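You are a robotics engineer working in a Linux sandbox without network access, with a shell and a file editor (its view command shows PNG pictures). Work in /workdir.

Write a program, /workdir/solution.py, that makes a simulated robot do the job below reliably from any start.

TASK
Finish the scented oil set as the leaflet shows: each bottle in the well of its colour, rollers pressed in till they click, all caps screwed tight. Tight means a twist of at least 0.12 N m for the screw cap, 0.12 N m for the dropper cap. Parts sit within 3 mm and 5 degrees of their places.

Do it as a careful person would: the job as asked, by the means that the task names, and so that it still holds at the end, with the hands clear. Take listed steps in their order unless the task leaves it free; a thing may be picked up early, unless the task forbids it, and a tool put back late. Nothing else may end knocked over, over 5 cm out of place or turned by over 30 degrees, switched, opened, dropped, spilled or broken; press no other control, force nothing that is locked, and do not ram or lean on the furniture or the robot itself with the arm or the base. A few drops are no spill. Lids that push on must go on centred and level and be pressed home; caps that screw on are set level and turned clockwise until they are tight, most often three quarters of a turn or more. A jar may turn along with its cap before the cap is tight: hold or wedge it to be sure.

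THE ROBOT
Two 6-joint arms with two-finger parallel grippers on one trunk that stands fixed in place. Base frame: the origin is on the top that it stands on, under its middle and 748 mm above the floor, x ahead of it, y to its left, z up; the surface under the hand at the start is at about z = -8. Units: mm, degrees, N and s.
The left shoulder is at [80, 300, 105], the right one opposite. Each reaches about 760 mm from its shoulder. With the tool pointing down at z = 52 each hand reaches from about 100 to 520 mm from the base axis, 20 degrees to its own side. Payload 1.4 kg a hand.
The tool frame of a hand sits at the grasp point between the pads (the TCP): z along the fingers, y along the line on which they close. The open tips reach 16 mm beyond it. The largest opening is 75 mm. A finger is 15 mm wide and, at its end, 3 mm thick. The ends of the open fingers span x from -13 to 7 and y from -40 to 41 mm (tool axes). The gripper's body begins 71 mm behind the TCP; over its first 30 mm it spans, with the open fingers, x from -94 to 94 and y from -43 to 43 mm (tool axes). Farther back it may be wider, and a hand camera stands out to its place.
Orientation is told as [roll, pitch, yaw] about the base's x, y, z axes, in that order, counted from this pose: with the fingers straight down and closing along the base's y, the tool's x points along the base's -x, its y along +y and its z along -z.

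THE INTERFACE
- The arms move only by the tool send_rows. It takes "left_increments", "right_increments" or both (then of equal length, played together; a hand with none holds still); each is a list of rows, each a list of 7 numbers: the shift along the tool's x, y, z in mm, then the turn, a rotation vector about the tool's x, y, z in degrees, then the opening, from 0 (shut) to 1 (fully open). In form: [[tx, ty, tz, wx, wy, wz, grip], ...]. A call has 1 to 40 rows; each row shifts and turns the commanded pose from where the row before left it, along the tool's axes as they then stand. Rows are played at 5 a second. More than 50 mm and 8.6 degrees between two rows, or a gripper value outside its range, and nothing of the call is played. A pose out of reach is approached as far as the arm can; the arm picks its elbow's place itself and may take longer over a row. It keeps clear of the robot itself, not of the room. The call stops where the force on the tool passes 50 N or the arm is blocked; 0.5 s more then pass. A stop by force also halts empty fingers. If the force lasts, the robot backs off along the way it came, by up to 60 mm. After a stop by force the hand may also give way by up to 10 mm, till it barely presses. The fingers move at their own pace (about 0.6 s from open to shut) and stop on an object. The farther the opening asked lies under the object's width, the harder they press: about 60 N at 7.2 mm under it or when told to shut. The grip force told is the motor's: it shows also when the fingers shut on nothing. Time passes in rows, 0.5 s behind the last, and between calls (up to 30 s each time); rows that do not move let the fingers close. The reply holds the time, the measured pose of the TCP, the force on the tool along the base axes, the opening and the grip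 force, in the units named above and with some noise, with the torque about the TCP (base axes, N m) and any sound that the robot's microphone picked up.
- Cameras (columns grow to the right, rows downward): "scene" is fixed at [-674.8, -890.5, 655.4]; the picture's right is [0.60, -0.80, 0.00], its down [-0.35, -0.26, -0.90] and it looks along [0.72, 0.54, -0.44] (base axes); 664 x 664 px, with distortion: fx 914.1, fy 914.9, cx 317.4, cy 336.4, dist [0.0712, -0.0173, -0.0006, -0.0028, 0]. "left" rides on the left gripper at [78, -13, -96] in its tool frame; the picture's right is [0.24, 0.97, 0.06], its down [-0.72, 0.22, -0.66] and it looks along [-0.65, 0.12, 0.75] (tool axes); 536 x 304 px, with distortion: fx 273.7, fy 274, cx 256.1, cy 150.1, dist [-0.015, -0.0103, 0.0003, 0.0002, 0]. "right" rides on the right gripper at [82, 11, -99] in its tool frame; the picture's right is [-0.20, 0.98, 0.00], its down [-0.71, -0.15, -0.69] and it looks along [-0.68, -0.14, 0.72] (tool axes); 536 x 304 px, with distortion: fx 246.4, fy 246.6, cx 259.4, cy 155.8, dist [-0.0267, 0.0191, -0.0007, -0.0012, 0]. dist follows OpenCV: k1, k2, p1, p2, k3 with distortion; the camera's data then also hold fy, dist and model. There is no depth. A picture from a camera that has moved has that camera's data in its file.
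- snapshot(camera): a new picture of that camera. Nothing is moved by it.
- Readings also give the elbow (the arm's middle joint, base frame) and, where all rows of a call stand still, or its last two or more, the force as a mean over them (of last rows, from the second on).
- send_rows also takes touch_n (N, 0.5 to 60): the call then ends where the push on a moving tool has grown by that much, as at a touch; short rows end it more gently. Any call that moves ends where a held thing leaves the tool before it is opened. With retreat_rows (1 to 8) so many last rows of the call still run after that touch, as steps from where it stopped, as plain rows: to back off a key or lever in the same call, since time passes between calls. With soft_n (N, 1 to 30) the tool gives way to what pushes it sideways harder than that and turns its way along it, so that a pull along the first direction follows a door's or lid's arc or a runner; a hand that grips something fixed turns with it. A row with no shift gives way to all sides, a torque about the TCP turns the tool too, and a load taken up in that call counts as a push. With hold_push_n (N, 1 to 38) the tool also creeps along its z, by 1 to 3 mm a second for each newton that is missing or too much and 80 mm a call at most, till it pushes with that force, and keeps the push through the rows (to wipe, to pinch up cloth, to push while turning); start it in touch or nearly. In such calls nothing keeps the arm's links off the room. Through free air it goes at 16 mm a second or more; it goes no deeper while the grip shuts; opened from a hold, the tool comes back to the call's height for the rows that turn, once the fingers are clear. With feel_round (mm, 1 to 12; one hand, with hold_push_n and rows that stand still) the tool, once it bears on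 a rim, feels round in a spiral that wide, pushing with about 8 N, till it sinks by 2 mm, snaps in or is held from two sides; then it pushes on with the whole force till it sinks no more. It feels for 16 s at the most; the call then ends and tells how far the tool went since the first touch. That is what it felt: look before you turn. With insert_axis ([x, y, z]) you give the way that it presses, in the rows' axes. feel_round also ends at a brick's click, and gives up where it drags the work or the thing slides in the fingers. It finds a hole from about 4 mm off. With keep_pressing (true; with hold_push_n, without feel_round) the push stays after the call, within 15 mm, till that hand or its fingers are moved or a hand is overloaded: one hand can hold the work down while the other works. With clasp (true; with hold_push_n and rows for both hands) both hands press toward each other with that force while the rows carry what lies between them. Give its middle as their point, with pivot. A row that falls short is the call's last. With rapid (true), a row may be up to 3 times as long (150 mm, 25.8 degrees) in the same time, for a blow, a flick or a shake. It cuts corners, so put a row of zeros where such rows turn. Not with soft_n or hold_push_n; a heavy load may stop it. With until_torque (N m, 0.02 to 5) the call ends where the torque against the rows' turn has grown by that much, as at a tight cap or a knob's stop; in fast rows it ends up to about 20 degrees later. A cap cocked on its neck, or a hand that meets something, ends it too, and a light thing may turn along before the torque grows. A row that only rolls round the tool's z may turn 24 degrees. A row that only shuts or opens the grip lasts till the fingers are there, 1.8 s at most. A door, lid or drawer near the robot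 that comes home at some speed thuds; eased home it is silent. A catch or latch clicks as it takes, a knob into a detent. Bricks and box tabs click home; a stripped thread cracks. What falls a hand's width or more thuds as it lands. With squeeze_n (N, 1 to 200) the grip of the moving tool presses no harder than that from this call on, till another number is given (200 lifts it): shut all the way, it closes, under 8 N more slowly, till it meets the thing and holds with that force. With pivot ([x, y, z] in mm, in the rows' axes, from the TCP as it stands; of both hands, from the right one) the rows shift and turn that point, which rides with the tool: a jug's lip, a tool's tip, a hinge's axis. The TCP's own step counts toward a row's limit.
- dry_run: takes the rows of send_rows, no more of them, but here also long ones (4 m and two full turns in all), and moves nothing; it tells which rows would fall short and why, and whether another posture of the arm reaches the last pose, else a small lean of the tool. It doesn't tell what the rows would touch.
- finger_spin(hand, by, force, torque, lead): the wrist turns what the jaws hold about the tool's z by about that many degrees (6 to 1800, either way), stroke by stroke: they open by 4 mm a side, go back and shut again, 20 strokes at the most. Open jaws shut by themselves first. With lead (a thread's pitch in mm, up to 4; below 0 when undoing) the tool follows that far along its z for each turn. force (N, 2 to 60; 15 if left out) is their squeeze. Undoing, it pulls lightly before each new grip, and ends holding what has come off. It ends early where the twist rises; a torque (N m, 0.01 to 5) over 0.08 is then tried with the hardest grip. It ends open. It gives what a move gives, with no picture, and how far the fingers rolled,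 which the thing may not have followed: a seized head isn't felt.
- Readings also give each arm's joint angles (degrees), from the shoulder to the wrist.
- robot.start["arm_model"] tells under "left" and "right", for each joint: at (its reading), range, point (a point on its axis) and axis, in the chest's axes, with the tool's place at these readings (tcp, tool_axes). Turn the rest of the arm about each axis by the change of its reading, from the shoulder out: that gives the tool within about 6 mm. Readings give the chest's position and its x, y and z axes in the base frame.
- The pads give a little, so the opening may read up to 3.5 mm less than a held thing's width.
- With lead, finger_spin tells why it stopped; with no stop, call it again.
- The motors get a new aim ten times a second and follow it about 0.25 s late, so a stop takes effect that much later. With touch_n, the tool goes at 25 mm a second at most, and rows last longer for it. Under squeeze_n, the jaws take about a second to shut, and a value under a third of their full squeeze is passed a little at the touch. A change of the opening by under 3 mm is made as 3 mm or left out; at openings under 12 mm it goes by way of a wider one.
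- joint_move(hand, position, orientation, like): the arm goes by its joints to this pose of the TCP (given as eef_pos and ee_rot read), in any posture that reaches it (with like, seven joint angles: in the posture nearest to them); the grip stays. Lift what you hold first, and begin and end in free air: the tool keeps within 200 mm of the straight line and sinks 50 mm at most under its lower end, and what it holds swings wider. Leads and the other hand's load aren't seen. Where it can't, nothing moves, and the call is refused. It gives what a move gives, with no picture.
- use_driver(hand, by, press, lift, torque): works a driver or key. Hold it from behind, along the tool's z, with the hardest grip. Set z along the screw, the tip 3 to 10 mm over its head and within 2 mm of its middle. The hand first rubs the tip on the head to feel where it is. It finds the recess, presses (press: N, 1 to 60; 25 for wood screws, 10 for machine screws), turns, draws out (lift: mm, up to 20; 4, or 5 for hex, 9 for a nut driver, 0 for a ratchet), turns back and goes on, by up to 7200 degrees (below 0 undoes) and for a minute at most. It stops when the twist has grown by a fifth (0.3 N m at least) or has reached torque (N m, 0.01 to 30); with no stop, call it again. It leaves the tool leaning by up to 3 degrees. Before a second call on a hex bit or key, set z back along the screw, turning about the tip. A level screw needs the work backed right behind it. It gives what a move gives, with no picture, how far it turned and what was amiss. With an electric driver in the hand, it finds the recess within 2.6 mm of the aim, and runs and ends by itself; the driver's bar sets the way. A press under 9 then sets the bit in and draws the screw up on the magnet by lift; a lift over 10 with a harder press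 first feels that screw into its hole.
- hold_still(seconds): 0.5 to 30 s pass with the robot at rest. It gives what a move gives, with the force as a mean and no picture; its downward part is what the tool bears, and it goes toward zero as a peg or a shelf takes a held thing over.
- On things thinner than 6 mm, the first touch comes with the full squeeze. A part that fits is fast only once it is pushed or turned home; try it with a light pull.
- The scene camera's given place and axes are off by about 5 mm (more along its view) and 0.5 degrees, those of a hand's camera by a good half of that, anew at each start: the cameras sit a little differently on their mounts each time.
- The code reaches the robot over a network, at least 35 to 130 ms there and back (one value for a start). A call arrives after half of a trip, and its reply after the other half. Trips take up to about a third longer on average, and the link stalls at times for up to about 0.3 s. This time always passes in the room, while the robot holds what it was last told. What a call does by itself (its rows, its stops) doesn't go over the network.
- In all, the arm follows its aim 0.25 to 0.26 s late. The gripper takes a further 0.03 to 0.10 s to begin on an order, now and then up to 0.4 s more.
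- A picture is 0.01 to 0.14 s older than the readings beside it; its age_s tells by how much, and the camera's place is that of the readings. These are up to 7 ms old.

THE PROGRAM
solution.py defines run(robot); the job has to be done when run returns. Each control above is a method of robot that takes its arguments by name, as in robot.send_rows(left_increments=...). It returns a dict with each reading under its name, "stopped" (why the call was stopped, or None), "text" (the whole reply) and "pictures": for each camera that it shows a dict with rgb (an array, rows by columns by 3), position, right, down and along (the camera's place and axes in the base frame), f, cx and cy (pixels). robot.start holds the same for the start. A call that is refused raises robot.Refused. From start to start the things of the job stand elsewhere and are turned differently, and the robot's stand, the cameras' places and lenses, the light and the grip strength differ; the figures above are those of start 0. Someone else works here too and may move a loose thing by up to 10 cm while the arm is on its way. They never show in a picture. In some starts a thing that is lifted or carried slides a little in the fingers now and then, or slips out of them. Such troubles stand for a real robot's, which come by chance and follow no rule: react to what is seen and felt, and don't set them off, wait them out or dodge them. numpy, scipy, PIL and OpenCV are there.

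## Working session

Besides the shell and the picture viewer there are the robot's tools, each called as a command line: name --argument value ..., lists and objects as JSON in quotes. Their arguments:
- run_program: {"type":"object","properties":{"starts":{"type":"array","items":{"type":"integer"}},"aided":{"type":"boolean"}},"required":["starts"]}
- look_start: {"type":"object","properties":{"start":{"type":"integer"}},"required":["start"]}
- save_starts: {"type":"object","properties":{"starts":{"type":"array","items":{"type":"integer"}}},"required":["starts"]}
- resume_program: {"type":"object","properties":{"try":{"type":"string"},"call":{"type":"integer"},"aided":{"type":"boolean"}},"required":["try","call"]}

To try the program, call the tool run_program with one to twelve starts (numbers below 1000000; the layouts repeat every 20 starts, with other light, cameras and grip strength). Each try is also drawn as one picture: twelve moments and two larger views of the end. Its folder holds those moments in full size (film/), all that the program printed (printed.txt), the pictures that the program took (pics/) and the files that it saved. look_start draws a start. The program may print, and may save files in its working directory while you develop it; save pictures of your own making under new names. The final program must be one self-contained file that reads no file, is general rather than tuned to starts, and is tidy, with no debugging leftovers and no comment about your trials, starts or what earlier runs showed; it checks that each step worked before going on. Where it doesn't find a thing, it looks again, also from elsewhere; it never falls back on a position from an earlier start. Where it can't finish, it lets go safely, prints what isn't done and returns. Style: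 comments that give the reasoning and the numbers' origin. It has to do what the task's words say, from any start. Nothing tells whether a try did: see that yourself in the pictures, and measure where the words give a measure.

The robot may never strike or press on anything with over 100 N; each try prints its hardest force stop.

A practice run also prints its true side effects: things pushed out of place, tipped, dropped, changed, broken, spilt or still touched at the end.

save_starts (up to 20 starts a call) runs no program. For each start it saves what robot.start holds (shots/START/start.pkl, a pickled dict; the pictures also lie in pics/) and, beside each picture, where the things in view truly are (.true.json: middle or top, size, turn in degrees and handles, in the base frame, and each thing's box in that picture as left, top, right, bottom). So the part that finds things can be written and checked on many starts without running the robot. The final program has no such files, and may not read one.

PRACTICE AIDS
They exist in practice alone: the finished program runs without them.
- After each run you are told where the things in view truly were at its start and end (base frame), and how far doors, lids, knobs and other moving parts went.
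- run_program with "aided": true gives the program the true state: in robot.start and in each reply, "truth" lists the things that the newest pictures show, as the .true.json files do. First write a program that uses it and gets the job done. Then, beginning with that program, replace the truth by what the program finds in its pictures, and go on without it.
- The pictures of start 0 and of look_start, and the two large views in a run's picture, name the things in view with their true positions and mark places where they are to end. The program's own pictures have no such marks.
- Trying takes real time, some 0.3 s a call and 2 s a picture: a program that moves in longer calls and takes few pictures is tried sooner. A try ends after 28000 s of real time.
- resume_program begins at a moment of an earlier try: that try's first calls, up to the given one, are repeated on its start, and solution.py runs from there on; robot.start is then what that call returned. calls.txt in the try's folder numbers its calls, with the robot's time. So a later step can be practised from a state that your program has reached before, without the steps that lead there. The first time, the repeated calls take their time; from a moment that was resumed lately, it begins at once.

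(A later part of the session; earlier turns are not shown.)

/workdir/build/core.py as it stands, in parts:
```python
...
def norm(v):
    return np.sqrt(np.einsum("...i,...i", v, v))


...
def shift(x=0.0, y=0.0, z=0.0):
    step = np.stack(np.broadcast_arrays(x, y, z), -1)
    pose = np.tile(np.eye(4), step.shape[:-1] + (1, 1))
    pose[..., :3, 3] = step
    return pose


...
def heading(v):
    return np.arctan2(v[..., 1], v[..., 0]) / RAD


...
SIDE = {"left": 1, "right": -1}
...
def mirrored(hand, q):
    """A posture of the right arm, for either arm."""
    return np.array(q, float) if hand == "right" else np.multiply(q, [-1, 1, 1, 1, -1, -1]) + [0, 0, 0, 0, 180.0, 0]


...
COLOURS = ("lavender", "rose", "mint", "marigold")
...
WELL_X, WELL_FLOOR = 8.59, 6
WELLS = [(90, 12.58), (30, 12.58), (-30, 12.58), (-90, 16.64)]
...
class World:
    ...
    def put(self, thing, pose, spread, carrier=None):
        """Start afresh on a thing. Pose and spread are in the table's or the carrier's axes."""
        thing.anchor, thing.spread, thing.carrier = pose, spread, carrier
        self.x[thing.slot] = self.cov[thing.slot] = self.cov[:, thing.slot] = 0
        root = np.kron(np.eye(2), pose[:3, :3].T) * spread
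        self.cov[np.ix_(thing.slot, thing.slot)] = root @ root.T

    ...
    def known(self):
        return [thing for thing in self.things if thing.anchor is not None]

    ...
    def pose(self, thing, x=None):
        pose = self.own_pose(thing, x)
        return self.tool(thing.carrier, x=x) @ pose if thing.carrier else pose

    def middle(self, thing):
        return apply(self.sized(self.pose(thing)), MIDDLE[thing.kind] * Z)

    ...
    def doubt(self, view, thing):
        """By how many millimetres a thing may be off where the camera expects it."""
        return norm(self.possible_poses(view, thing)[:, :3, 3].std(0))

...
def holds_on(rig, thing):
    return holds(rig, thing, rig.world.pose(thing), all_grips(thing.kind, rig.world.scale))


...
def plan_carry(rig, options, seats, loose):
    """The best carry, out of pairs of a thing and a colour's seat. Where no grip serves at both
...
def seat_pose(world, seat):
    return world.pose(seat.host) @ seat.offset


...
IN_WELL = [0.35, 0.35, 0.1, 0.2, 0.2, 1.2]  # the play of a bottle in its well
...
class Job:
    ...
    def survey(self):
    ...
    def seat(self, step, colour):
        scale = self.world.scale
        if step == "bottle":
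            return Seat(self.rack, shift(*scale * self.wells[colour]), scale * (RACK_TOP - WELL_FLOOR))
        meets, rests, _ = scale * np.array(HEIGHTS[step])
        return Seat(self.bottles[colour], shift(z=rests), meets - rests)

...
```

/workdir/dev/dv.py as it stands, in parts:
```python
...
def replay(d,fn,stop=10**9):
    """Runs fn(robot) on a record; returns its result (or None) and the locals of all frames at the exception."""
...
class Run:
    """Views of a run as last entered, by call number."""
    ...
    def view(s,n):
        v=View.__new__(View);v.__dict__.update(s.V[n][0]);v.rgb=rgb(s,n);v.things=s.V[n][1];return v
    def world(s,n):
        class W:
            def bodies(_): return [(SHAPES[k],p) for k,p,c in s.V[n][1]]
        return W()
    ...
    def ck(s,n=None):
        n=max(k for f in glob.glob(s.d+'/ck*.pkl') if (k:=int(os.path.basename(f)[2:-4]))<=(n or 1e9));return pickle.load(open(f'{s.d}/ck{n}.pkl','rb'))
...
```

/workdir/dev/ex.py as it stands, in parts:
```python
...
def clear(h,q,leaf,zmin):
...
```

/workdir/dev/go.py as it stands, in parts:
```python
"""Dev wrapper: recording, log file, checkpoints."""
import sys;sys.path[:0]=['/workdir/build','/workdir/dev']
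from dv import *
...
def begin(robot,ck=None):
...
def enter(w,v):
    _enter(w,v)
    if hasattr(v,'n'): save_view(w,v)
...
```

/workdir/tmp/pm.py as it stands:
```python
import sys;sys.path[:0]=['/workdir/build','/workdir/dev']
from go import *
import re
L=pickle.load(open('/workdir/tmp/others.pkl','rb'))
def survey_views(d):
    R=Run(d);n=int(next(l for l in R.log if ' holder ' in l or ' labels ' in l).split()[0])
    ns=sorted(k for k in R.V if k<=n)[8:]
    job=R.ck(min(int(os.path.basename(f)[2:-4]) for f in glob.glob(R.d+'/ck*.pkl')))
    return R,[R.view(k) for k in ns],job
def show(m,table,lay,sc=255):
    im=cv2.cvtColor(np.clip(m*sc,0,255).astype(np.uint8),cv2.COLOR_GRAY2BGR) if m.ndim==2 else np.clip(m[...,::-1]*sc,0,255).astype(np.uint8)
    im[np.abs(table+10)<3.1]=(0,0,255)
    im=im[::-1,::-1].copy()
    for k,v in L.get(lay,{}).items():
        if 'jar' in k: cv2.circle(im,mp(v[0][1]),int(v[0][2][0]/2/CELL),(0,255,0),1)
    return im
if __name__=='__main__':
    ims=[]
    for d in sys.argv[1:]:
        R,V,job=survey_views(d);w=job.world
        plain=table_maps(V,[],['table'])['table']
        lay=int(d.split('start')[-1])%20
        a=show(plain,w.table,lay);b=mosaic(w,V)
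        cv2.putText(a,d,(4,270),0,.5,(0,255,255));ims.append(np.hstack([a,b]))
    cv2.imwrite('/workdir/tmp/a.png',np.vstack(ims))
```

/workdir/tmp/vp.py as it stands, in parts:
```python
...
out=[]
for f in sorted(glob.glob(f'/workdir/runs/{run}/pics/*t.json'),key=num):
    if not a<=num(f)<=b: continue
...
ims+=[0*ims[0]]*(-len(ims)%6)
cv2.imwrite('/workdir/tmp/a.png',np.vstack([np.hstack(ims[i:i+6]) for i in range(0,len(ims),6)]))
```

```bash
cd /workdir; cp tmp/solution_050.py solution.py; grep -v "  track\|  settle\|  ends" runs/051_start518/log.txt | head -70 | cut -c1-170; grep -c . runs/051_start518/log.txt; grep SETBACK runs/051_start518/log.txt | cut -c1-120
```

```text
4   finger 0.7 81 [-2.06  0.29 -2.38]
4   finger 0.61 81 [-1.75  0.4  -2.  ]
6   finger 0.71 79 [0. 0. 0.]
6   finger 0.58 80 [0. 0. 0.]
8   finger 0.69 79 [0. 0. 0.]
8   finger 0.66 81 [0. 0. 0.]
10   finger 0.76 79 [0. 0. 0.]
10   finger 0.69 50 [0. 0. 0.]
13   finger 0.75 82 [-0.23  2.17 -0.49]
13   finger 0.66 82 [-0.    1.57 -0.19]
15   finger 0.75 83 [0. 0. 0.]
15   finger 0.74 82 [0. 0. 0.]
17   finger 0.65 85 [0. 0. 0.]
17   finger 0.74 83 [0. 0. 0.]
19   finger 0.71 50 [0.45 0.37 0.4 ]
19   finger 0.73 83 [0. 0. 0.]
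120   finger 0.7 79 [0. 0. 0.]
120   finger 0.67 79 [0. 0. 0.]
120   finger 0.69 79 [0. 0. 0.]
120   finger 0.59 80 [0. 0. 0.]
120   finger 0.71 79 [0. 0. 0.]
120   finger 0.66 81 [0. 0. 0.]
120   finger 0.75 79 [0. 0. 0.]
120   finger 0.67 50 [0. 0. 0.]
120   finger 0.76 83 [0. 0. 0.]
120   finger 0.69 83 [0. 0. 0.]
120   finger 0.74 84 [0. 0. 0.]
120   finger 0.75 83 [0. 0. 0.]
120   finger 0.65 85 [0. 0. 0.]
120   finger 0.74 83 [0. 0. 0.]
120   finger 0.71 50 [0. 0. 0.]
120   finger 0.73 83 [0. 0. 0.]
120 holder 0.36 0.37
120 labels [0, 1191, 0, 0, 0, 962, 0, 0, 0]
122 confirm lavender [374. 253.  30.] [0.51 0.56 0.84] 211 [ 0. -1.  2.] 0
124 confirm lavender [374. 253.  30.] [0.52 0.55 0.9 ] 213 [ 0. -2.  2.] 0
126 confirm lavender [374. 253.  30.] [0.49 0.53 0.84] 220 [1. 0. 2.] 0
128 confirm rose [437. 403.  30.] [0.52 0.55 0.9 ] 219 [1. 0. 2.] 0
130 confirm rose [437. 403.  30.] [0.43 0.55 0.61] 211 [-0. -0.  2.] 0
132 confirm rose [437. 403.  30.] [0.54 0.56 0.91] 219 [-1. -1.  2.] 0
134 confirm mint [264. 323.  30.] [0.48 0.5  0.92] 224 [ 5. -4.  2.] 0
136 confirm mint [264. 323.  30.] [0.51 0.54 0.87] 213 [ 3. -3.  2.] 0
138 confirm mint [264. 323.  30.] [0.47 0.49 0.92] 208 [ 3. -4.  2.] 0
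140 confirm marigold [377.  93.  30.] [0.54 0.58 0.85] 243 [0. 0. 2.] 0
142 confirm marigold [377.  93.  30.] [0.51 0.58 0.77] 242 [0. 0. 2.] 0
144 confirm marigold [377.  93.  30.] [0.47 0.54 0.77] 264 [-0.  0.  2.] 0
148 confirm cap [ 190. -265.   12.] [0.53 0.6  0.79] 133 [-3.  2.  0.] 164
150 confirm cap [ 190. -265.   12.] [0.57 0.65 0.78] 117 [-1.  2.  0.] 162
152 confirm cap [ 190. -265.   12.] [0.48 0.55 0.75] 152 [-1.  1.  0.] 164
156 confirm cap [186.  73.  12.] [0.48 0.53 0.82] 152 [ 3. -4.  0.] -100
158 confirm cap [186.  73.  12.] [0.45 0.59 0.59] 97 [ 3. -3.  0.] -102
160 confirm cap [186.  73.  12.] [0.49 0.56 0.78] 111 [ 2. -3.  0.] -102
164 confirm cap [203. -58.  12.] [0.45 0.54 0.69] 110 [-4. -4.  0.] -68
166 confirm cap [203. -58.  12.] [0.52 0.59 0.78] 117 [-3. -3.  0.] 114
168 confirm cap [203. -58.  12.] [0.54 0.57 0.91] 151 [-3. -3.  0.] 112
172 confirm dropper [390.   8.  12.] [0.41 0.42 0.96] 112 [-1.  1.  2.] -34
174 confirm dropper [390.   8.  12.] [0.37 0.38 0.93] 146 [0. 1. 2.] -42
176 confirm dropper [390.   8.  12.] [0.32 0.33 0.95] 146 [ 2. -1.  2.] -30
178 confirm dropper [390.   8.  12.] [0.47 0.48 0.97] 157 [ 1. -1.  1.] -36
180 confirm roller [435. 177.   8.] [0.69 0.33 0.97] 122 [ 2. -2. -0.] -80
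182 confirm roller [435. 177.   8.] [0.79 0.46 0.95] 151 [ 2. -1. -0.] -77
184 confirm roller [435. 177.   8.] [0.92 0.52 0.97] 151 [ 1. -1. -0.] -80
186 confirm roller [374. 212.   8.] [0.72 0.32 0.92] 124 [ 0.  0. -0.] 70
188 confirm roller [374. 212.   8.] [0.63 0.4  0.97] 137 [ 1.  0. -0.] 69
190 confirm roller [374. 212.   8.] [0.85 0.53 0.95] 147 [ 1.  0. -0.] 70
194 confirm roller [  20. -136.    8.] [0.06 0.   0.  ] 0 [ 6. 13. -0.] -80
240 confirm roller [  58. -165.    8.] [0.63 0.4  0.96] 153 [-3. -6. -0.] -144
242 confirm roller [  58. -165.    8.] [0.69 0.32 0.97] 133 [-6.  0. -0.] -159
244 confirm roller [  58. -165.    8.] [0.77 0.36 0.97] 153 [-4. -3. -0.] -153
244 CHECKPOINT JOB bottle real 324 cpu 84
517
435 SETBACK the marigold isn't where it was
643 SETBACK no bottle was found
854 SETBACK no bottle was found
1084 SETBACK the marigold isn't where it was
1168 SETBACK no grip on the marigold
1168 SETBACK no grip on the marigold
1168 SETBACK no grip on the marigold
1168 SETBACK no grip on the marigold
1168 SETBACK no grip on the marigold
1168 SETBACK no grip on the marigold
1168 SETBACK no grip on the marigold
```

```bash
cd /workdir && sed -n 123,490p src/d_world.py
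```

```text
def edge_strength(slope_x, slope_y, cos, sin):
    """The change of colour across a direction, less that along it."""
    cos, sin = np.float32(cos), np.float32(sin)
    across, along = slope_x * cos + slope_y * sin, slope_y * cos - slope_x * sin
    return np.sqrt(np.maximum((across * across - 2 * along * along) @ np.ones(3, np.float32), 0))


class Thing:
    """Something on the table or, with a carrier, in that hand. Its pose is the anchor,
    nudged by six numbers of the estimate."""

    def __init__(self, kind, slot):
        self.kind, self.slot, self.shape = kind, slot, SHAPES[kind]
        self.anchor = self.spread = self.carrier = self.last_seen = None
        self.mishaps = {hand: [] for hand in SIDE}  # the postures in which handling it has gone wrong


# What lies between the motors' readings and the truth: (usual value, spread) of each term.
ARM_ERRORS = {
    "zero": (0, [0.3, 0.5, 0.5, 3.5, 2, 3]),  # of each joint, degrees
    "sag": ([0, 0.05, 0.037, 0.42, 0.68, 0.7], [0, 0.02, 0.02, 0.12, 0.17, 0]),  # degrees a N m
    "play": ([0.135, 0.025, 0.015, 0.03, 0.035, 0.045], 0.022),  # a link trails its motor
    "slack": (0, [0.06, 0.05, 0.05, 0.07, 0.07, 0.09]),  # the rest, new with each posture
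    "registration": (0, [1.2, 1.2, 1.2, 0.3, 0.4, 0.3]),  # what that has got wrong
    "mount": (0, [2.3, 2.3, 4, 0.25, 0.25, 0.2]),  # of the camera
}
WORK_AREA = {hand: shift(395, 295 * side, 15) for hand, side in SIDE.items()}  # its middle
SURPRISE = 100  # a fit that asks for more change than this has most likely taken the wrong edges


class World:
    """A Kalman filter over the arms' errors, the set's scale and the poses of all things.

    The hands are some degrees off their readings, and the parts need a fraction of a
    millimetre. So every picture is fitted with the edges of the known shapes, which
    corrects the arm and the things together.
    """

    def __init__(self, start):
        self.x, self.cov = np.zeros(0), np.zeros((0, 0))
        self.scale_slot = self.reserve([1.0], [0.05])
        self.stand_slot = self.reserve([5.0], [6.0])  # the robot's height over the table's top, z = 0
        self.slots = {hand: {name: self.reserve(np.zeros(6) + usual, np.zeros(6) + spread)
                             for name, (usual, spread) in ARM_ERRORS.items()} for hand in SIDE}
        self.usual, self.first_doubt = self.x.copy(), np.diag(self.cov).copy()
        self.registrations = {hand: self.registration(hand) for hand in SIDE}
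        self.mounts, self.postures, self.things = {}, {}, []
        self.fixtures = list(ROBOT_BASE)  # what is only in the way: shapes and their poses
        self.table = np.full(MAP.shape[:2], 999.0)  # each place's distance from the free part's end
        for hand in SIDE:
            picture = start["pictures"][hand]
            camera = shift(*picture["position"])
            axes = np.stack([picture[name] for name in ("right", "down", "along")], 1)
            camera[:3, :3] = Rotation.from_matrix(axes).as_matrix()
            self.mounts[hand] = inv(read_tool(start, hand)) @ camera

    def reserve(self, values, spreads):
        slot = np.arange(len(values)) + len(self.x)
        self.x = np.append(self.x, values)
        self.cov = np.pad(self.cov, (0, len(values)))
        self.cov[slot, slot] = np.square(spreads)
        return slot

    @property
    def scale(self):
        return self.x[self.scale_slot[0]]

    def add(self, kind):
        self.things.append(Thing(kind, self.reserve(np.zeros(6), np.zeros(6))))
        return self.things[-1]

    def put(self, thing, pose, spread, carrier=None):
        """Start afresh on a thing. Pose and spread are in the table's or the carrier's axes."""
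        thing.anchor, thing.spread, thing.carrier = pose, spread, carrier
        self.x[thing.slot] = self.cov[thing.slot] = self.cov[:, thing.slot] = 0
        root = np.kron(np.eye(2), pose[:3, :3].T) * spread
        self.cov[np.ix_(thing.slot, thing.slot)] = root @ root.T

    def lose(self, thing):
        if thing.anchor is not None:
            thing.last_seen = self.middle(thing) * [1, 1, 0]
        thing.anchor = thing.carrier = None

    def pin(self, thing):
        """Measure all else from this thing, by taking its pose as exact."""
        shared = self.cov[:, thing.slot]
        self.cov -= shared @ np.linalg.pinv(shared[thing.slot], 1e-9) @ shared.T

    @contextlib.contextmanager
    def reconsidering(self):
        """To go over the same pictures again, now from close to the answer: the estimate is
        doubted as at first, and at the end its head start is taken out of the result."""
        count = len(self.usual)
        head_start = (self.x[:count] - self.usual) / (self.first_doubt + 1e-12)
        self.cov[:count] = self.cov[:, :count] = 0
        self.cov[:count, :count] = np.diag(self.first_doubt)
        yield
        self.x -= self.cov[:, :count] @ head_start

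    def known(self):
        return [thing for thing in self.things if thing.anchor is not None]

    def set_posture(self, hand, posture):
        """Take an arm's new readings. The farther it went, the less of its slack is known."""
        old, self.postures[hand] = self.postures.get(hand, posture), posture
        slot = self.slots[hand]["slack"]
        kept = np.exp(-np.abs(posture.q - old.q).max() / 15) * np.where(posture.way == old.way, 1, 0.8)
        self.x[slot] *= kept
        self.cov[slot] *= kept[:, None]
        self.cov[:, slot] *= kept
        self.cov[slot, slot] += (1 - kept ** 2) * np.square(ARM_ERRORS["slack"][1])

    def joint_errors(self, hand, q, way, x):
        term = {name: x[..., slot] for name, slot in self.slots[hand].items()}
        return term["zero"] + term["slack"] + term["sag"] * weight_torques(hand, q) - term["play"] * way

    def registration(self, hand):
        """The readings are registered to the table: whatever the joints' errors, the TCP is right
        on average over the work area. Returns how each term of the estimate nudges the tool for that."""
        offsets = np.stack(grid([-45, 45], [-55, 55], [-35, 35]), 1)
        q = joints_for(hand, WORK_AREA[hand] @ shift(*offsets.T) @ DOWN)
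        errors = self.joint_errors(hand, q, 0, np.eye(len(self.x))[:, None])
        by_joints = np.einsum("tpj,pjk->tpk", errors, levers(hand, q, 0 * Z) * RAD)
        by_nudge = apply(nudge(np.eye(6)), offsets) - offsets
        nudges = -by_joints.reshape(len(self.x), -1) @ np.linalg.pinv(by_nudge.reshape(6, -1))
        nudges[self.slots[hand]["slack"]], nudges[self.slots[hand]["registration"]] = 0, np.eye(6)
        return nudges

    def true_joints(self, hand, q, x):
        """The joints make that nudge in one linear, slightly damped step, of 8 degrees at most.
        Near the shoulder this is far from a rigid move."""
        change, frames = x[..., :len(self.usual)] @ self.registrations[hand], links(hand, q)
        (origins, axes), tcp = joint_axes(frames), frames[-1][..., :3, 3]
        moved = apply(WORK_AREA[hand] @ nudge(change) @ inv(WORK_AREA[hand]), tcp) - tcp
        wanted = np.concatenate(np.broadcast_arrays(moved / 1000 / RAD, change[..., 3:]), -1)
        effects = np.nan_to_num(np.concatenate([np.cross(axes, tcp[..., None, :] - origins) / 1000, axes], -1))
        normal = effects @ np.swapaxes(effects, -1, -2) + 0.007 ** 2 * np.eye(6)
        step = np.linalg.solve(normal, effects @ wanted[..., None])[..., 0]
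        step /= np.maximum(np.abs(step).max(-1, keepdims=True) / 8, 1)
        return q + step + self.joint_errors(hand, q, self.postures[hand].way, x)

    def frames(self, hand, q=None, x=None):
        """Where the links truly are, at these readings or at the present ones."""
        q, x = self.postures[hand].q if q is None else q, self.x if x is None else x
        stand = shift(z=x[..., self.stand_slot[0]])
        return [stand @ frame for frame in links(hand, self.true_joints(hand, q, x))]

    def tool(self, hand, x=None):
        return self.frames(hand, x=x)[-1]

    def joints(self, hand, tool):
        """The readings at which the tool is truly at this pose; NaN where there are none."""
        true = joints_for(hand, shift(z=-self.x[self.stand_slot[0]]) @ tool)
        q = true - self.x[self.slots[hand]["zero"]]
        unsettled = np.array(joint_room(q) > -25)
        for _ in range(12):
            left = true[unsettled] - self.true_joints(hand, q[unsettled], self.x)
            q[unsettled] += left
            unsettled[unsettled] = norm(left) > 0.01
            if not unsettled.any():
                break
        q[unsettled] = np.nan
        return q

    def mount(self, hand, x=None):
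        return self.mounts[hand] @ nudge((self.x if x is None else x)[..., self.slots[hand]["mount"]])

    def camera(self, hand, x=None):
        return self.tool(hand, x=x) @ self.mount(hand, x)

    def own_pose(self, thing, x=None):
        return thing.anchor @ nudge((self.x if x is None else x)[..., thing.slot])

    def pose(self, thing, x=None):
        pose = self.own_pose(thing, x)
        return self.tool(thing.carrier, x=x) @ pose if thing.carrier else pose

    def middle(self, thing):
        return apply(self.sized(self.pose(thing)), MIDDLE[thing.kind] * Z)

    def sized(self, pose, x=None):
        """A pose that also brings a shape to the set's scale."""
        scale = (self.x if x is None else x)[..., self.scale_slot, None]
        return pose * (scale * [1, 1, 1, 0] + [0, 0, 0, 1])

    def gripper(self, hand, x=None):
        """Shapes and poses of two fingers and the rest of the gripper."""
        tool, half = self.tool(hand, x=x), self.postures[hand].width / 2
        return [(SHAPES["finger+"], tool @ shift(y=half)), (SHAPES["finger-"], tool @ shift(y=-half)),
                (SHAPES["palm"], tool)]

    def bodies(self, without=()):
        return self.fixtures + [(thing.shape, self.sized(self.pose(thing)))
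                                for thing in self.known() if thing not in without]

    def enter(self, view):
        """Go to the moment of a picture."""
        for hand, posture in view.postures.items():
            self.set_posture(hand, posture)
        view.pose = self.camera(view.hand)
        view.hands = self.gripper("left") + self.gripper("right")

    def possible_poses(self, view, thing):
        """Some poses at which a thing may appear in a picture, for all that is known."""
        trials = np.random.default_rng(0).multivariate_normal(self.x, self.cov, 200, "ignore", method="eigh")
        return view.pose @ inv(self.camera(view.hand, trials)) @ self.sized(self.pose(thing, trials), trials)

    def doubt(self, view, thing):
        """By how many millimetres a thing may be off where the camera expects it."""
        return norm(self.possible_poses(view, thing)[:, :3, 3].std(0))

    def fit(self, view, thing, found_at, limit=np.inf):
        """Correct the estimate by the edges of a thing, from the pose at which a search saw it."""
        others = self.bodies([thing]) + view.hands
        target = (thing.shape, lambda x: self.sized(self.pose(thing, x), x), others, found_at)
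        return self.fit_shapes(view, [target], (3, 3, 2, 1.5), limit)

    def fit_fingers(self, view, hand=None):
        """Its own fingers show how a camera sits on the hand; those of the other hand tie the
        two arms together."""
        self.enter(view)
        hand, reach, limit = (hand, 3, SURPRISE) if hand else (view.hand, 12, np.inf)
        parts, targets = self.gripper(hand), []
        view.hands = self.gripper(OTHER[hand])
        for k in (0, 1):
            (shape, pose), others = parts[k], [parts[1 - k], parts[2], *self.bodies()]
            found = match([view], shape, pose[None], others, reach, 0.5, view.pose[:3, :2].T)
            log("  finger", found.score, int(found.count), (found.pose - pose)[:3, 3])  # DEV
            if found.score > 0.3:
                targets.append((shape, lambda x, k=k: self.gripper(hand, x)[k][1], others + view.hands, found.pose))
        return bool(targets) and self.fit_shapes(view, targets, (4, 4, 3, 2, 1.5), limit)

    def fit_shapes(self, view, targets, reaches, limit):
        """The filter's update, repeated with ever less reach for the edges. It is dropped if it
        moves the estimate by more than a limit, in squared standard deviations."""
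        prior, count = self.x.copy(), len(self.x)
        step = 1e-3 * np.sqrt(np.abs(np.diag(self.cov))) + 1e-9
        trials = prior + np.vstack([np.zeros(count), np.diag(step)])
        to_camera = inv(self.camera(view.hand, trials))
        changes = [to_camera @ place(trials) for _, place, _, _ in targets]
        changes = [(c[1:, :3] - c[0, :3]).reshape(count, 12) / step[:, None] for c in changes]
        for round_, reach in enumerate(reaches):
            normal, pull = np.zeros((count, count)), np.zeros(count)
            for (shape, place, others, found_at), change in zip(targets, changes):
                slopes, offsets, clear, noise = self.edge_rows(view, shape, place(self.x), others, change,
                                                               reach, None if round_ else found_at)
                if found_at is None or round_:
                    clear = clear / (1 + (offsets / (0.4 * reach)) ** 2) ** 2
                # Neighbouring edge points share their errors: all of a thing's count as 25 at most.
                weights = clear / noise ** 2 * min(0.5, 25 / (clear.sum() + 1e-6))
                normal += slopes.T @ (weights[:, None] * slopes)
                pull += slopes.T @ (weights * offsets)
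            cov = np.linalg.solve(np.eye(count) + self.cov @ normal, self.cov)
            pull += normal @ (self.x - prior)
            self.x = prior + cov @ pull
            view.pose = self.camera(view.hand)
        self.surprise = (self.x - prior) @ (pull - normal @ (self.x - prior))  # DEV
        likely = (self.x - prior) @ (pull - normal @ (self.x - prior)) < limit
        if not likely: log("  REJECT", self.surprise)  # DEV
        self.x, self.cov = (self.x, (cov + cov.T) / 2) if likely else (prior, self.cov)
        self.enter(view)
        return likely

    def edge_rows(self, view, shape, pose, others, change, reach, found_at):
        """For a shape's visible edge points: how each would move with the estimate, and how
        far off the picture shows it."""
        edges, shown = visible_edges(view, shape, pose, others)
        own = edges[shown, :3]
        if len(own) < 4:
            return np.zeros((0, len(self.x))), np.zeros(0), np.zeros(0), 1.0
        uv, across = view.across(apply(pose, own), edges[shown, 3:] @ pose[:3, :3].T)
        if found_at is None:
            offsets, clear = view.find_edges(uv, across, reach)
        else:
            offsets = np.sum(across * (view.project(apply(found_at, own))[0] - uv), 1)
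            clear = np.ones(len(uv))
        local = apply(inv(view.pose) @ pose, own)
        sideways = across * view.focal / local[:, 2:]
        moves = np.hstack([sideways, -np.sum(sideways * local[:, :2], 1)[:, None] / local[:, 2:]])
        lever = np.hstack([own, np.ones((len(own), 1))])
        noise = np.hypot(0.36, 0.15 * view.focal[0] / local[:, 2])  # pixels; the shapes are good to 0.15 mm
        self.last = (shown, moves, uv, across)  # DEV
        return (moves[:, :, None] * lever[:, None]).reshape(-1, 12) @ change.T, offsets, clear, noise


def hidden(eye, points, bodies, margin=1.5):
    """Whether any of the bodies lies between the eye and each point."""
    rays, covered = unit(points - eye), np.zeros(len(points), bool)
    for shape, pose in bodies:
        centre = apply(pose, shape.bounds.centre) - eye
        passes = centre @ centre - np.maximum(rays @ centre, 0) ** 2
        near = ~covered & (passes < (1.15 * shape.bounds.radius + margin) ** 2)
        if near.any():
            back = inv(pose)
            covered[near] = shape.hides(apply(back, eye), apply(back, points[near]), margin)
    return covered


def in_sight(view, shape, pose, own, others, wanted=True):
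    """Which of a shape's own points the picture shows, at one pose or at each of several."""
    eye, points = apply(inv(pose), view.eye), apply(pose, own)
    shown = wanted & view.project(points)[1]
    if shown.any():
        shown &= ~shape.hides(eye[..., None, :], own, -0.55)
        shown[shown] = ~hidden(view.eye, points[shown], others)
    return shown


def visible_edges(view, shape, pose, others, every=1):
    eye = apply(inv(pose), view.eye)
    edges, exists = shape.edges(eye)
    edges, exists = edges[..., ::every, :], exists[..., ::every]
    broadside = np.abs(np.sum(unit(edges[..., :3] - eye[..., None, :]) * edges[..., 3:], -1)) < 0.95
    return edges, in_sight(view, shape, pose, edges[..., :3], others, exists & broadside)


def visible_spots(view, shape, pose, others, name):
    """A spot that is seen at a grazing angle blends with what is behind it. Sunk a little
    into the thing, such a spot is still inside after 3 mm toward the eye."""
    eye, sunk = apply(inv(pose), view.eye)[..., None, :], shape.spots[name] * [0.93, 0.93, 1]
    facing = ~shape.hides(eye, sunk + 3 * unit(eye - sunk), 0)
    return in_sight(view, shape, pose, shape.spots[name], others, facing)


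Match = collections.namedtuple("Match", "score pose edges colour count")
# Scores for a thing where it is expected, for one that is sought, and for one that is plain to see.
SEEN, FOUND, PLAIN = 0.25, 0.3, 0.36


def match(views, shape, poses, others, reach, step, axes=(X, Y), every=1):
    """Try each pose, shifted along two axes, against the edges and colours of the pictures."""
    steps = step * np.arange(-round(reach / step), round(reach / step) + 1)
    shifts = np.stack(grid(steps, steps)).astype(np.float32)
    names = ["edges", *shape.spots]
    sums = {name: np.zeros((len(poses), shifts.shape[1])) for name in names}
    counts = {name: np.zeros((len(poses), 1)) for name in names}
    for view, name in itertools.product(views, names):
        if name == "edges":
            edges, shown = visible_edges(view, shape, poses, others + view.hands, every)
            points = apply(poses, edges[..., :3])[shown]
            directions = (edges[..., 3:] @ np.swapaxes(poses[:, :3, :3], 1, 2))[shown]
            uv, across = view.across(points, directions)
            maps, layer = view.edge_maps, np.round(heading(across) / 22.5).astype(int) % 8
        else:
            shown = visible_spots(view, shape, poses, others + view.hands, name)
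            points = apply(poses, shape.spots[name])[shown]
            uv = view.project(points)[0]
            maps, layer = view.colour(name), np.zeros(len(uv), int)
        moves = np.stack([view.project(points + axis)[0] - uv for axis in axes], -1)
        u, v = (np.clip(moves[:, k].astype(np.float32) @ shifts + (uv[:, k, None] + 0.5).astype(np.float32),
                        0, view.size[k] - 1).astype(np.int32) for k in (0, 1))
        values = maps.ravel()[(layer[:, None] * view.size[1] + v) * view.size[0] + u]
        owner = np.arange(len(poses))[:, None] == np.nonzero(shown)[0]
        sums[name] += owner.astype(np.float32) @ values / 255
        counts[name] += shown.sum(1, keepdims=True)
    edges = sums["edges"] / (counts["edges"] + 8)  # a few points can fit by chance
    colour = np.ones_like(edges)
    for name in shape.spots:
        colour *= (sums[name] + 2.4) / (counts[name] + 3)  # what is unseen counts as 0.8
    score = edges * np.sqrt(colour)
    best = np.unravel_index(score.argmax(), score.shape)
    pose = shift(*(shifts[:, best[1]] @ np.array(axes))) @ poses[best[0]]
    return Match(score[best], pose, edges[best], colour[best], counts["edges"][best[0], 0])
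```

```bash
cd /workdir; cat > tmp/fr.py <<'E'
import sys;sys.path[:0]=['/workdir/build','/workdir/dev']
from go import *
d='/workdir/runs/'+sys.argv[1]
fr=core.find_rack;S=[]
def f(view):
    r=fr(view)
    if r: print(view.n,view.hand,round(r.score,2),round(r.edges,2),round(r.colour,2),int(r.count),r.pose[:2,3].round(),round(heading(r.pose[:3,0])),round(norm(r.pose[:3,0]),2));S.append((r,view))
    return r
core.find_rack=f
def fn(robot):
    r=begin(robot);job=Job(r);job.survey()
replay(d,fn,int(sys.argv[2]))
ims=[]
for r,v in sorted(S,key=lambda s:-s[0].score)[:6]:
    im=v.rgb[:,:,::-1].copy();cv2.putText(im,f'{v.n} {r.score:.2f}',(4,16),0,.5,(0,255,255));ims.append(im)
ims+=[0*ims[0]]*(-len(ims)%3)
cv2.imwrite('/workdir/tmp/a.png',np.vstack([np.hstack(ims[i:i+3]) for i in range(0,len(ims),3)]))
E
python3 tmp/fr.py 051_start518 88; grep -n "RACK\|WELL\|LABEL" src/c_shapes.py | head -30; grep -n "def rack" -A28 src/c_shapes.py
```

```text
26 left 0.35 0.35 1.0 109 [293. 219.] -8 1.01
28 left 0.7 0.7 1.0 96 [283. 158.] -8 1.08
32 left 0.24 0.24 1.0 67 [511.  81.] -8 1.09
34 left 0.19 0.19 1.0 109 [ 295. -164.] 7 0.91
36 left 0.16 0.16 1.0 116 [526.  59.] -6 1.06
38 left 0.22 0.22 1.0 31 [529.  56.] -2 0.96
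58 right 0.27 0.27 1.0 106 [ 332. -102.] -12 0.84
60 right 0.16 0.16 1.0 109 [294.  25.] 10 1.11
62 right 0.21 0.21 1.0 102 [283.   2.] 7 1.01
64 right 0.27 0.27 1.0 94 [476.  72.] -11 1.11
66 right 0.58 0.58 1.0 114 [267. 118.] -10 1.0
68 right 0.23 0.23 1.0 101 [521.  88.] -12 1.12
replay ended at 88 End('end')
103:RACK_HALF, RACK_TOP = (36.52, 124.86), 25.53
104:WELL_X, WELL_FLOOR = 8.59, 6
105:WELLS = [(90, 12.58), (30, 12.58), (-30, 12.58), (-90, 16.64)]
106:LABEL_X, LABEL_HALF, LABEL_TOP = -23.35, (9.01, 25.01), 26.25
125:    (half_x, half_y), height = RACK_HALF, (0, RACK_TOP)
126:    shape = Shape(box((-half_x, half_x), (-half_y, half_y), (0, WELL_FLOOR)), step=5)
128:    ends = [half_y, *(y + side * half for y, half in WELLS for side in (1, -1)), -half_y]
130:    outline = rectangle(half_x, half_y, RACK_TOP)
134:    for y, half in WELLS:
135:        shape.solids += [box((side * half_x, WELL_X + side * half), (y - 30, y + 30), height) for side in (1, -1)]
136:        shape.line(rectangle(half, half, RACK_TOP, WELL_X, y))
137:        shape.line(rectangle(*LABEL_HALF, LABEL_TOP, LABEL_X, y))
124:def rack_shape():
125-    (half_x, half_y), height = RACK_HALF, (0, RACK_TOP)
126-    shape = Shape(box((-half_x, half_x), (-half_y, half_y), (0, WELL_FLOOR)), step=5)
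127-    shape.solids += [box((-13, 13), (-150, 150), (0, 3)), box((-6, 6), (-145, 145), (0, 6))]  # brackets, screws
128-    ends = [half_y, *(y + side * half for y, half in WELLS for side in (1, -1)), -half_y]
129-    shape.solids += [box((-half_x, half_x), ys, height) for ys in zip(ends[::2], ends[1::2])]
130-    outline = rectangle(half_x, half_y, RACK_TOP)
131-    shape.line(outline)
132-    for corner in outline[:4]:
133-        shape.line([corner, corner * [1, 1, 0]])
134-    for y, half in WELLS:
135-        shape.solids += [box((side * half_x, WELL_X + side * half), (y - 30, y + 30), height) for side in (1, -1)]
136-        shape.line(rectangle(half, half, RACK_TOP, WELL_X, y))
137-        shape.line(rectangle(*LABEL_HALF, LABEL_TOP, LABEL_X, y))
138-    return shape
139-
140-
141-def holder_shape():
142-    bar, tower = 18.23, 17.84  # half their widths
143-    front, joint, back = 92, -55.09, -94.65
144-    shape = Shape(box((-bar, bar), (back, front), (0, BAR_TOP)),
145-                  box((-tower, tower), (back, joint), (0, TOWER_TOP)), step=4)
146-    for side in (-1, 1):
147-        shape.line([(side * bar, y, z) for y, z in ((front, 0), (front, BAR_TOP), (joint, BAR_TOP))])
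148-        shape.line([(side * tower, y, z)
149-                    for y, z in ((joint, BAR_TOP), (joint, TOWER_TOP), (back, TOWER_TOP), (back, 0))])
150-    for x, y, z in ((bar, front, BAR_TOP), (tower, joint, TOWER_TOP), (tower, back, TOWER_TOP)):
151-        shape.line([(-x, y, z), (x, y, z)])
152-    for y in BAR_HOLES:
```

View /workdir/tmp/a.png

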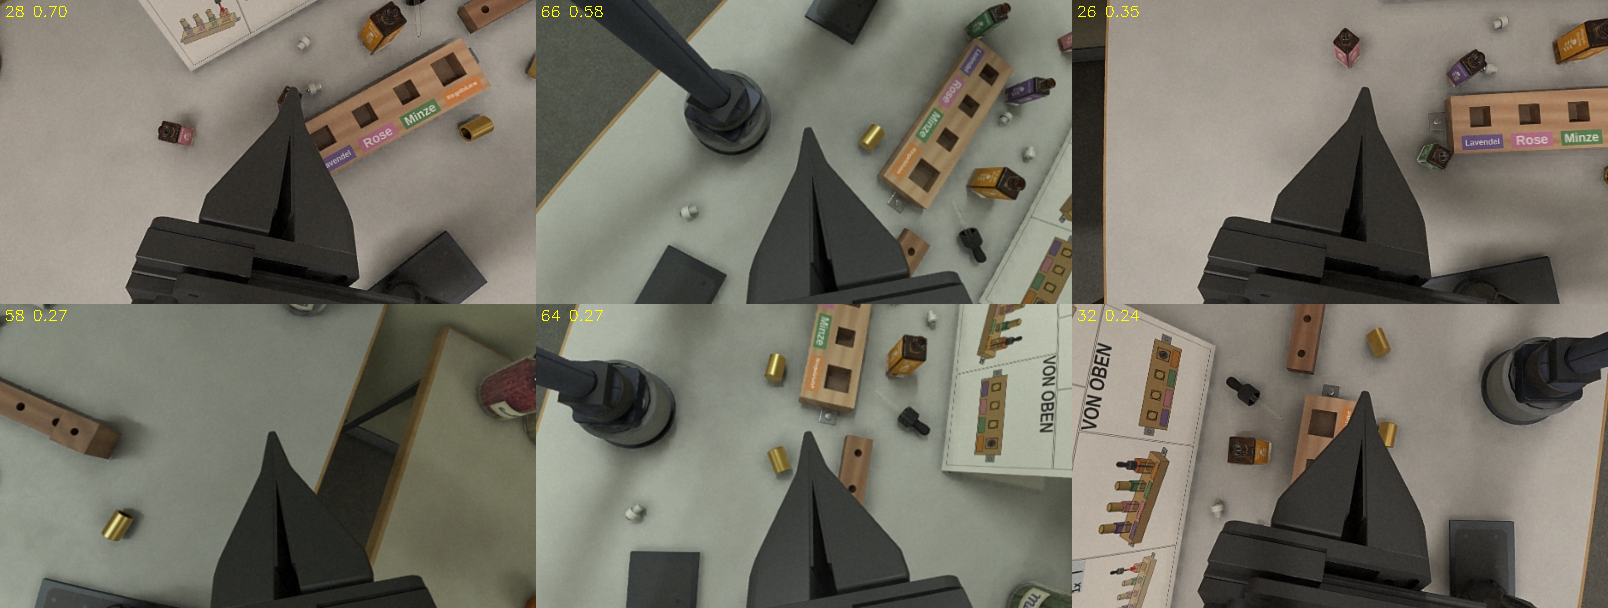

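```bash
cd /workdir && cat > tmp/fr2.py <<'E'
import sys;sys.path[:0]=['/workdir/build','/workdir/dev']
from go import *
d='/workdir/runs/'+sys.argv[1]
fr=core.fit_rack;mt=core.match;M=[]
def m(*a,**k):
    r=mt(*a,**k);M.append(r);return r
core.match=m
def f(world,rack,view,calibrated=False):
    M.clear();world.enter(view);db=world.doubt(view,rack);world.surprise=0;r=fr(world,rack,view,calibrated)
    if M[0].count>15: print(view.n,view.hand,r,[(round(x.score,2),int(x.count)) for x in M],'doubt',round(db,1),'surp',round(world.surprise),world.pose(rack)[:2,3].round(),round(world.scale,3))
    return r
core.fit_rack=f
def fn(robot):
    r=begin(robot);job=Job(r);job.survey()
replay(d,fn,int(sys.argv[2]))
E
python3 tmp/fr2.py 051_start518 120 | sed 's/np.float64//g' | cut -c1-170
```

```text
30 left True [((0.73), 53)] doubt 7.6 surp 0 [284. 156.] 1.073
32 left False [((0.58), 21), ((0.63), 21), ((0.63), 21), ((0.63), 21)] doubt 6.0 surp 0 [284. 156.] 1.073
36 left False [((0.62), 30)] doubt 14.8 surp 0 [284. 156.] 1.073
28 left True [((0.73), 93)] doubt 5.7 surp 0 [284. 156.] 1.075
26 left True [((0.71), 81)] doubt 6.1 surp 1 [284. 154.] 1.078
66 right True [((0.22), 116), ((0.59), 116), ((0.65), 116), ((0.68), 116)] doubt 35.1 surp 3 [284. 153.] 1.08
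64 right True [((0.69), 63)] doubt 5.2 surp 2 [285. 154.] 1.078
24 left True [((0.62), 41)] doubt 3.7 surp 0 [285. 154.] 1.078
62 right False [((0.63), 32)] doubt 4.3 surp 0 [285. 154.] 1.078
60 right False [((0.54), 29), ((0.65), 28), ((0.65), 30), ((0.66), 30)] doubt 5.5 surp 0 [285. 154.] 1.078
86 right True [((0.67), 67)] doubt 5.2 surp 1 [285. 154.] 1.08
88 right True [((0.61), 111)] doubt 2.8 surp 2 [285. 153.] 1.079
90 right True [((0.75), 113)] doubt 1.9 surp 0 [285. 153.] 1.079
92 right True [((0.73), 101)] doubt 1.7 surp 0 [285. 153.] 1.079
94 right True [((0.6), 88)] doubt 1.8 surp 1 [285. 153.] 1.079
96 right True [((0.75), 111)] doubt 1.5 surp 0 [285. 153.] 1.079
98 right True [((0.71), 110)] doubt 1.4 surp 0 [285. 153.] 1.079
100 right True [((0.71), 97)] doubt 1.4 surp 0 [285. 153.] 1.079
104 left False [((0.65), 35)] doubt 1.8 surp 0 [285. 153.] 1.079
106 left True [((0.61), 81)] doubt 3.7 surp 2 [285. 153.] 1.078
108 left True [((0.59), 94)] doubt 1.5 surp 3 [284. 153.] 1.079
110 left True [((0.59), 61)] doubt 1.3 surp 2 [284. 153.] 1.078
112 left True [((0.55), 44)] doubt 1.4 surp 1 [284. 153.] 1.078
114 left True [((0.73), 93)] doubt 1.1 surp 0 [284. 153.] 1.078
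116 left True [((0.7), 55)] doubt 1.2 surp 0 [284. 153.] 1.078
118 left True [((0.57), 47)] doubt 1.0 surp 3 [284. 153.] 1.078
120 left True [((0.67), 75)] doubt 1.1 surp 1 [284. 153.] 1.078
86 right True [((0.56), 67), ((0.4), 60), ((0.45), 61), ((0.56), 56)] doubt 51.1 surp 7 [273.  74.] 1.081
88 right False [((0.35), 106), ((0.43), 110), ((0.48), 112), ((0.49), 112)] doubt 7.8 surp 0 [273.  74.] 1.081
90 right True [((0.42), 101), ((0.5), 102), ((0.5), 104), ((0.5), 107)] doubt 6.8 surp 96 [281.  92.] 1.107
92 right False [((0.25), 113), ((0.38), 114), ((0.43), 112), ((0.43), 112)] doubt 3.5 surp 0 [281.  92.] 1.107
94 right True [((0.4), 84), ((0.51), 85), ((0.57), 85), ((0.57), 85)] doubt 4.0 surp 9 [279.  91.] 1.119
96 right False [((0.41), 99), ((0.49), 99), ((0.48), 101), ((0.49), 101)] doubt 3.0 surp 0 [279.  91.] 1.119
98 right True [((0.37), 91), ((0.48), 91), ((0.5), 94), ((0.51), 95)] doubt 2.8 surp 82 [276.  87.] 1.089
100 right False [((0.35), 113)] doubt 2.0 surp 0 [276.  87.] 1.089
104 left False [((0.48), 35), ((0.54), 35), ((0.63), 36), ((0.64), 36)] doubt 15.9 surp 0 [276.  87.] 1.089
106 left False [((0.25), 100), ((0.46), 100), ((0.47), 99), ((0.47), 99)] doubt 25.6 surp 0 [276.  87.] 1.089
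108 left False [((0.27), 96), ((0.38), 99), ((0.45), 94), ((0.47), 94)] doubt 13.6 surp 0 [276.  87.] 1.089
110 left True [((0.38), 65), ((0.51), 58), ((0.55), 57), ((0.58), 57)] doubt 24.2 surp 2 [275.  87.] 1.089
112 left False [((0.44), 39), ((0.59), 39), ((0.59), 38), ((0.6), 38)] doubt 3.9 surp 0 [275.  87.] 1.089
114 left False [((0.39), 106), ((0.47), 108), ((0.47), 108), ((0.48), 107)] doubt 3.4 surp 0 [275.  87.] 1.089
116 left True [((0.47), 60), ((0.6), 59), ((0.62), 63), ((0.63), 63)] doubt 4.1 surp 3 [274.  86.] 1.085
118 left True [((0.57), 41), ((0.64), 41), ((0.66), 42), ((0.67), 41)] doubt 2.9 surp 8 [274.  88.] 1.08
120 left True [((0.58), 50)] doubt 1.6 surp 1 [274.  88.] 1.08
24 left False [((0.34), 17), ((0.43), 23), ((0.43), 21), ((0.41), 19)] doubt 3.5 surp 0 [274.  88.] 1.08
26 left True [((0.61), 56)] doubt 2.8 surp 3 [273.  88.] 1.078
28 left False [((0.46), 111)] doubt 1.5 surp 0 [273.  88.] 1.078
30 left False [((0.4), 76)] doubt 1.5 surp 0 [273.  88.] 1.078
32 left False [((0.2), 44)] doubt 1.5 surp 0 [273.  88.] 1.078
34 left False [((0.11), 29)] doubt 1.9 surp 0 [273.  88.] 1.078
60 right False [((0.21), 51), ((0.28), 53), ((0.28), 53), ((0.27), 52)] doubt 4.6 surp 0 [273.  88.] 1.078
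62 right False [((0.26), 56), ((0.31), 57), ((0.32), 54), ((0.32), 53)] doubt 3.5 surp 0 [273.  88.] 1.078
64 right False [((0.44), 75), ((0.5), 81), ((0.47), 78), ((0.48), 78)] doubt 2.9 surp 0 [273.  88.] 1.078
66 right True [((0.47), 97), ((0.52), 97), ((0.51), 98), ((0.52), 98)] doubt 2.7 surp 26 [273.  88.] 1.076
replay ended at 120 End('end')
```

```bash
cd /workdir && python3 tmp/pm.py 051_start518 051_start519; cat > tmp/dg.py <<'E'
import sys;sys.path[:0]=['/workdir/build','/workdir/dev']
from go import *
core.log=lambda *a:print(*a)
R=Run('051_start518');job=R.ck(244);rig,w=job.rig,job.world
print([(t.kind,w.middle(t).round(),round(heading(w.pose(t)[:3,0]))) for t in w.known() if t.kind in('rack','holder')],[s.solids[0].corners.round().tolist() for s,p in w.fixtures[3:]])
w.put(job.rack,w.pose(job.rack)@shift(y=60*w.scale),[0]*6)
job.wells={c:np.array([WELL_X,y,WELL_FLOOR]) for c,(y,_) in zip(COLOURS,WELLS)}
for c in COLOURS: w.put(job.bottles[c],seat_pose(w,job.seat('bottle',c)),IN_WELL)
for k in('roller','cap'):
    for t,c in zip([t for t in job.loose if t.kind==k],COLOURS): w.put(t,seat_pose(w,job.seat(k,c)),IN_WELL)
for h in SIDE: rig.arms[h].q=mirrored(h,[-40,-25,110,70,90,0])
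d=[t for t in job.loose if t.kind=='dropper'][0];print(w.pose(d).round(2))
H=holds_on(rig,d);print(len(H),sorted(round(h.merit,1) for h in H.values())[::-1][:10])
plan_carry(rig,[(d,'marigold')],{'marigold':job.seat('dropper','marigold')},[d])
E
python3 tmp/dg.py 2>&1 | tail -12 | sed 's/np.float64//g' | cut -c1-420
```

```text
[('rack', array([273.,  88.,   0.]), -9), ('holder', array([ 299., -123.,    0.]), -9)] [[[446.0, -83.0, 2.0], [625.0, -106.0, 314.0], [505.0, 360.0, 2.0], [683.0, 337.0, 314.0], [446.0, -83.0, 0.0], [625.0, -106.0, 0.0], [505.0, 360.0, 0.0], [683.0, 337.0, 0.0]]]
[[  0.     0.59   0.81 382.02]
 [ -0.     0.81  -0.59  14.41]
 [ -1.    -0.     0.    13.33]
 [  0.     0.     0.     1.  ]]
21 [(6.4), (6.4), (6.3), (6.3), (6.3), (6.3), (6.3), (6.3), (6.3), (5.9)]
plan dropper [391.   8.  13.] 8.373332753648924 left lean -90 slack 11 w 26 4.8558534419426636 6.214063804882379 1 [392. 119.]
```

View /workdir/tmp/a.png

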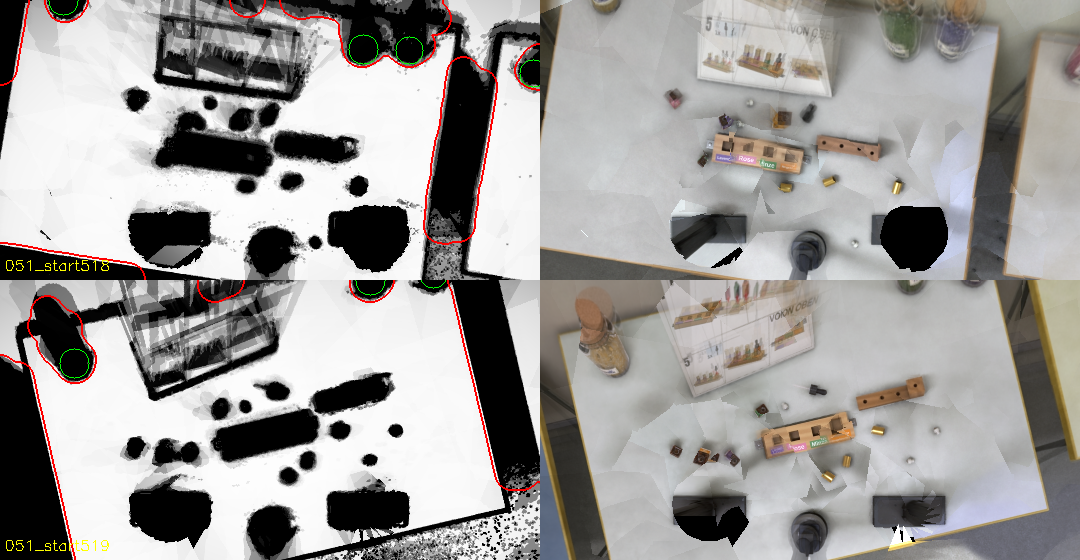

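```bash
cd /workdir && cat > tmp/sheet.py <<'E'
import glob,numpy as np,re,cv2,sys
num=lambda f:int(re.findall(r'\d+',f.split('/')[-1])[0])
a,b=map(int,sys.argv[2:4]);sc=float((sys.argv+['.5'])[4]);ims=[];c=int(3/sc)
for f in sorted(glob.glob(f'/workdir/runs/{sys.argv[1]}/pics/*t.png'),key=num):
    if a<=num(f)<=b:
        im=cv2.resize(cv2.imread(f),None,fx=sc,fy=sc,interpolation=cv2.INTER_AREA);cv2.putText(im,f.split('/')[-1][:-4],(4,14),0,.45,(0,255,255));ims.append(im)
ims=ims[:42];ims+=[0*ims[0]]*(-len(ims)%c)
cv2.imwrite('/workdir/tmp/a.png',np.vstack([np.hstack(ims[i:i+c]) for i in range(0,len(ims),c)]))
E
python3 tmp/sheet.py 050_start518 165 245
```

```text
(no output)
```

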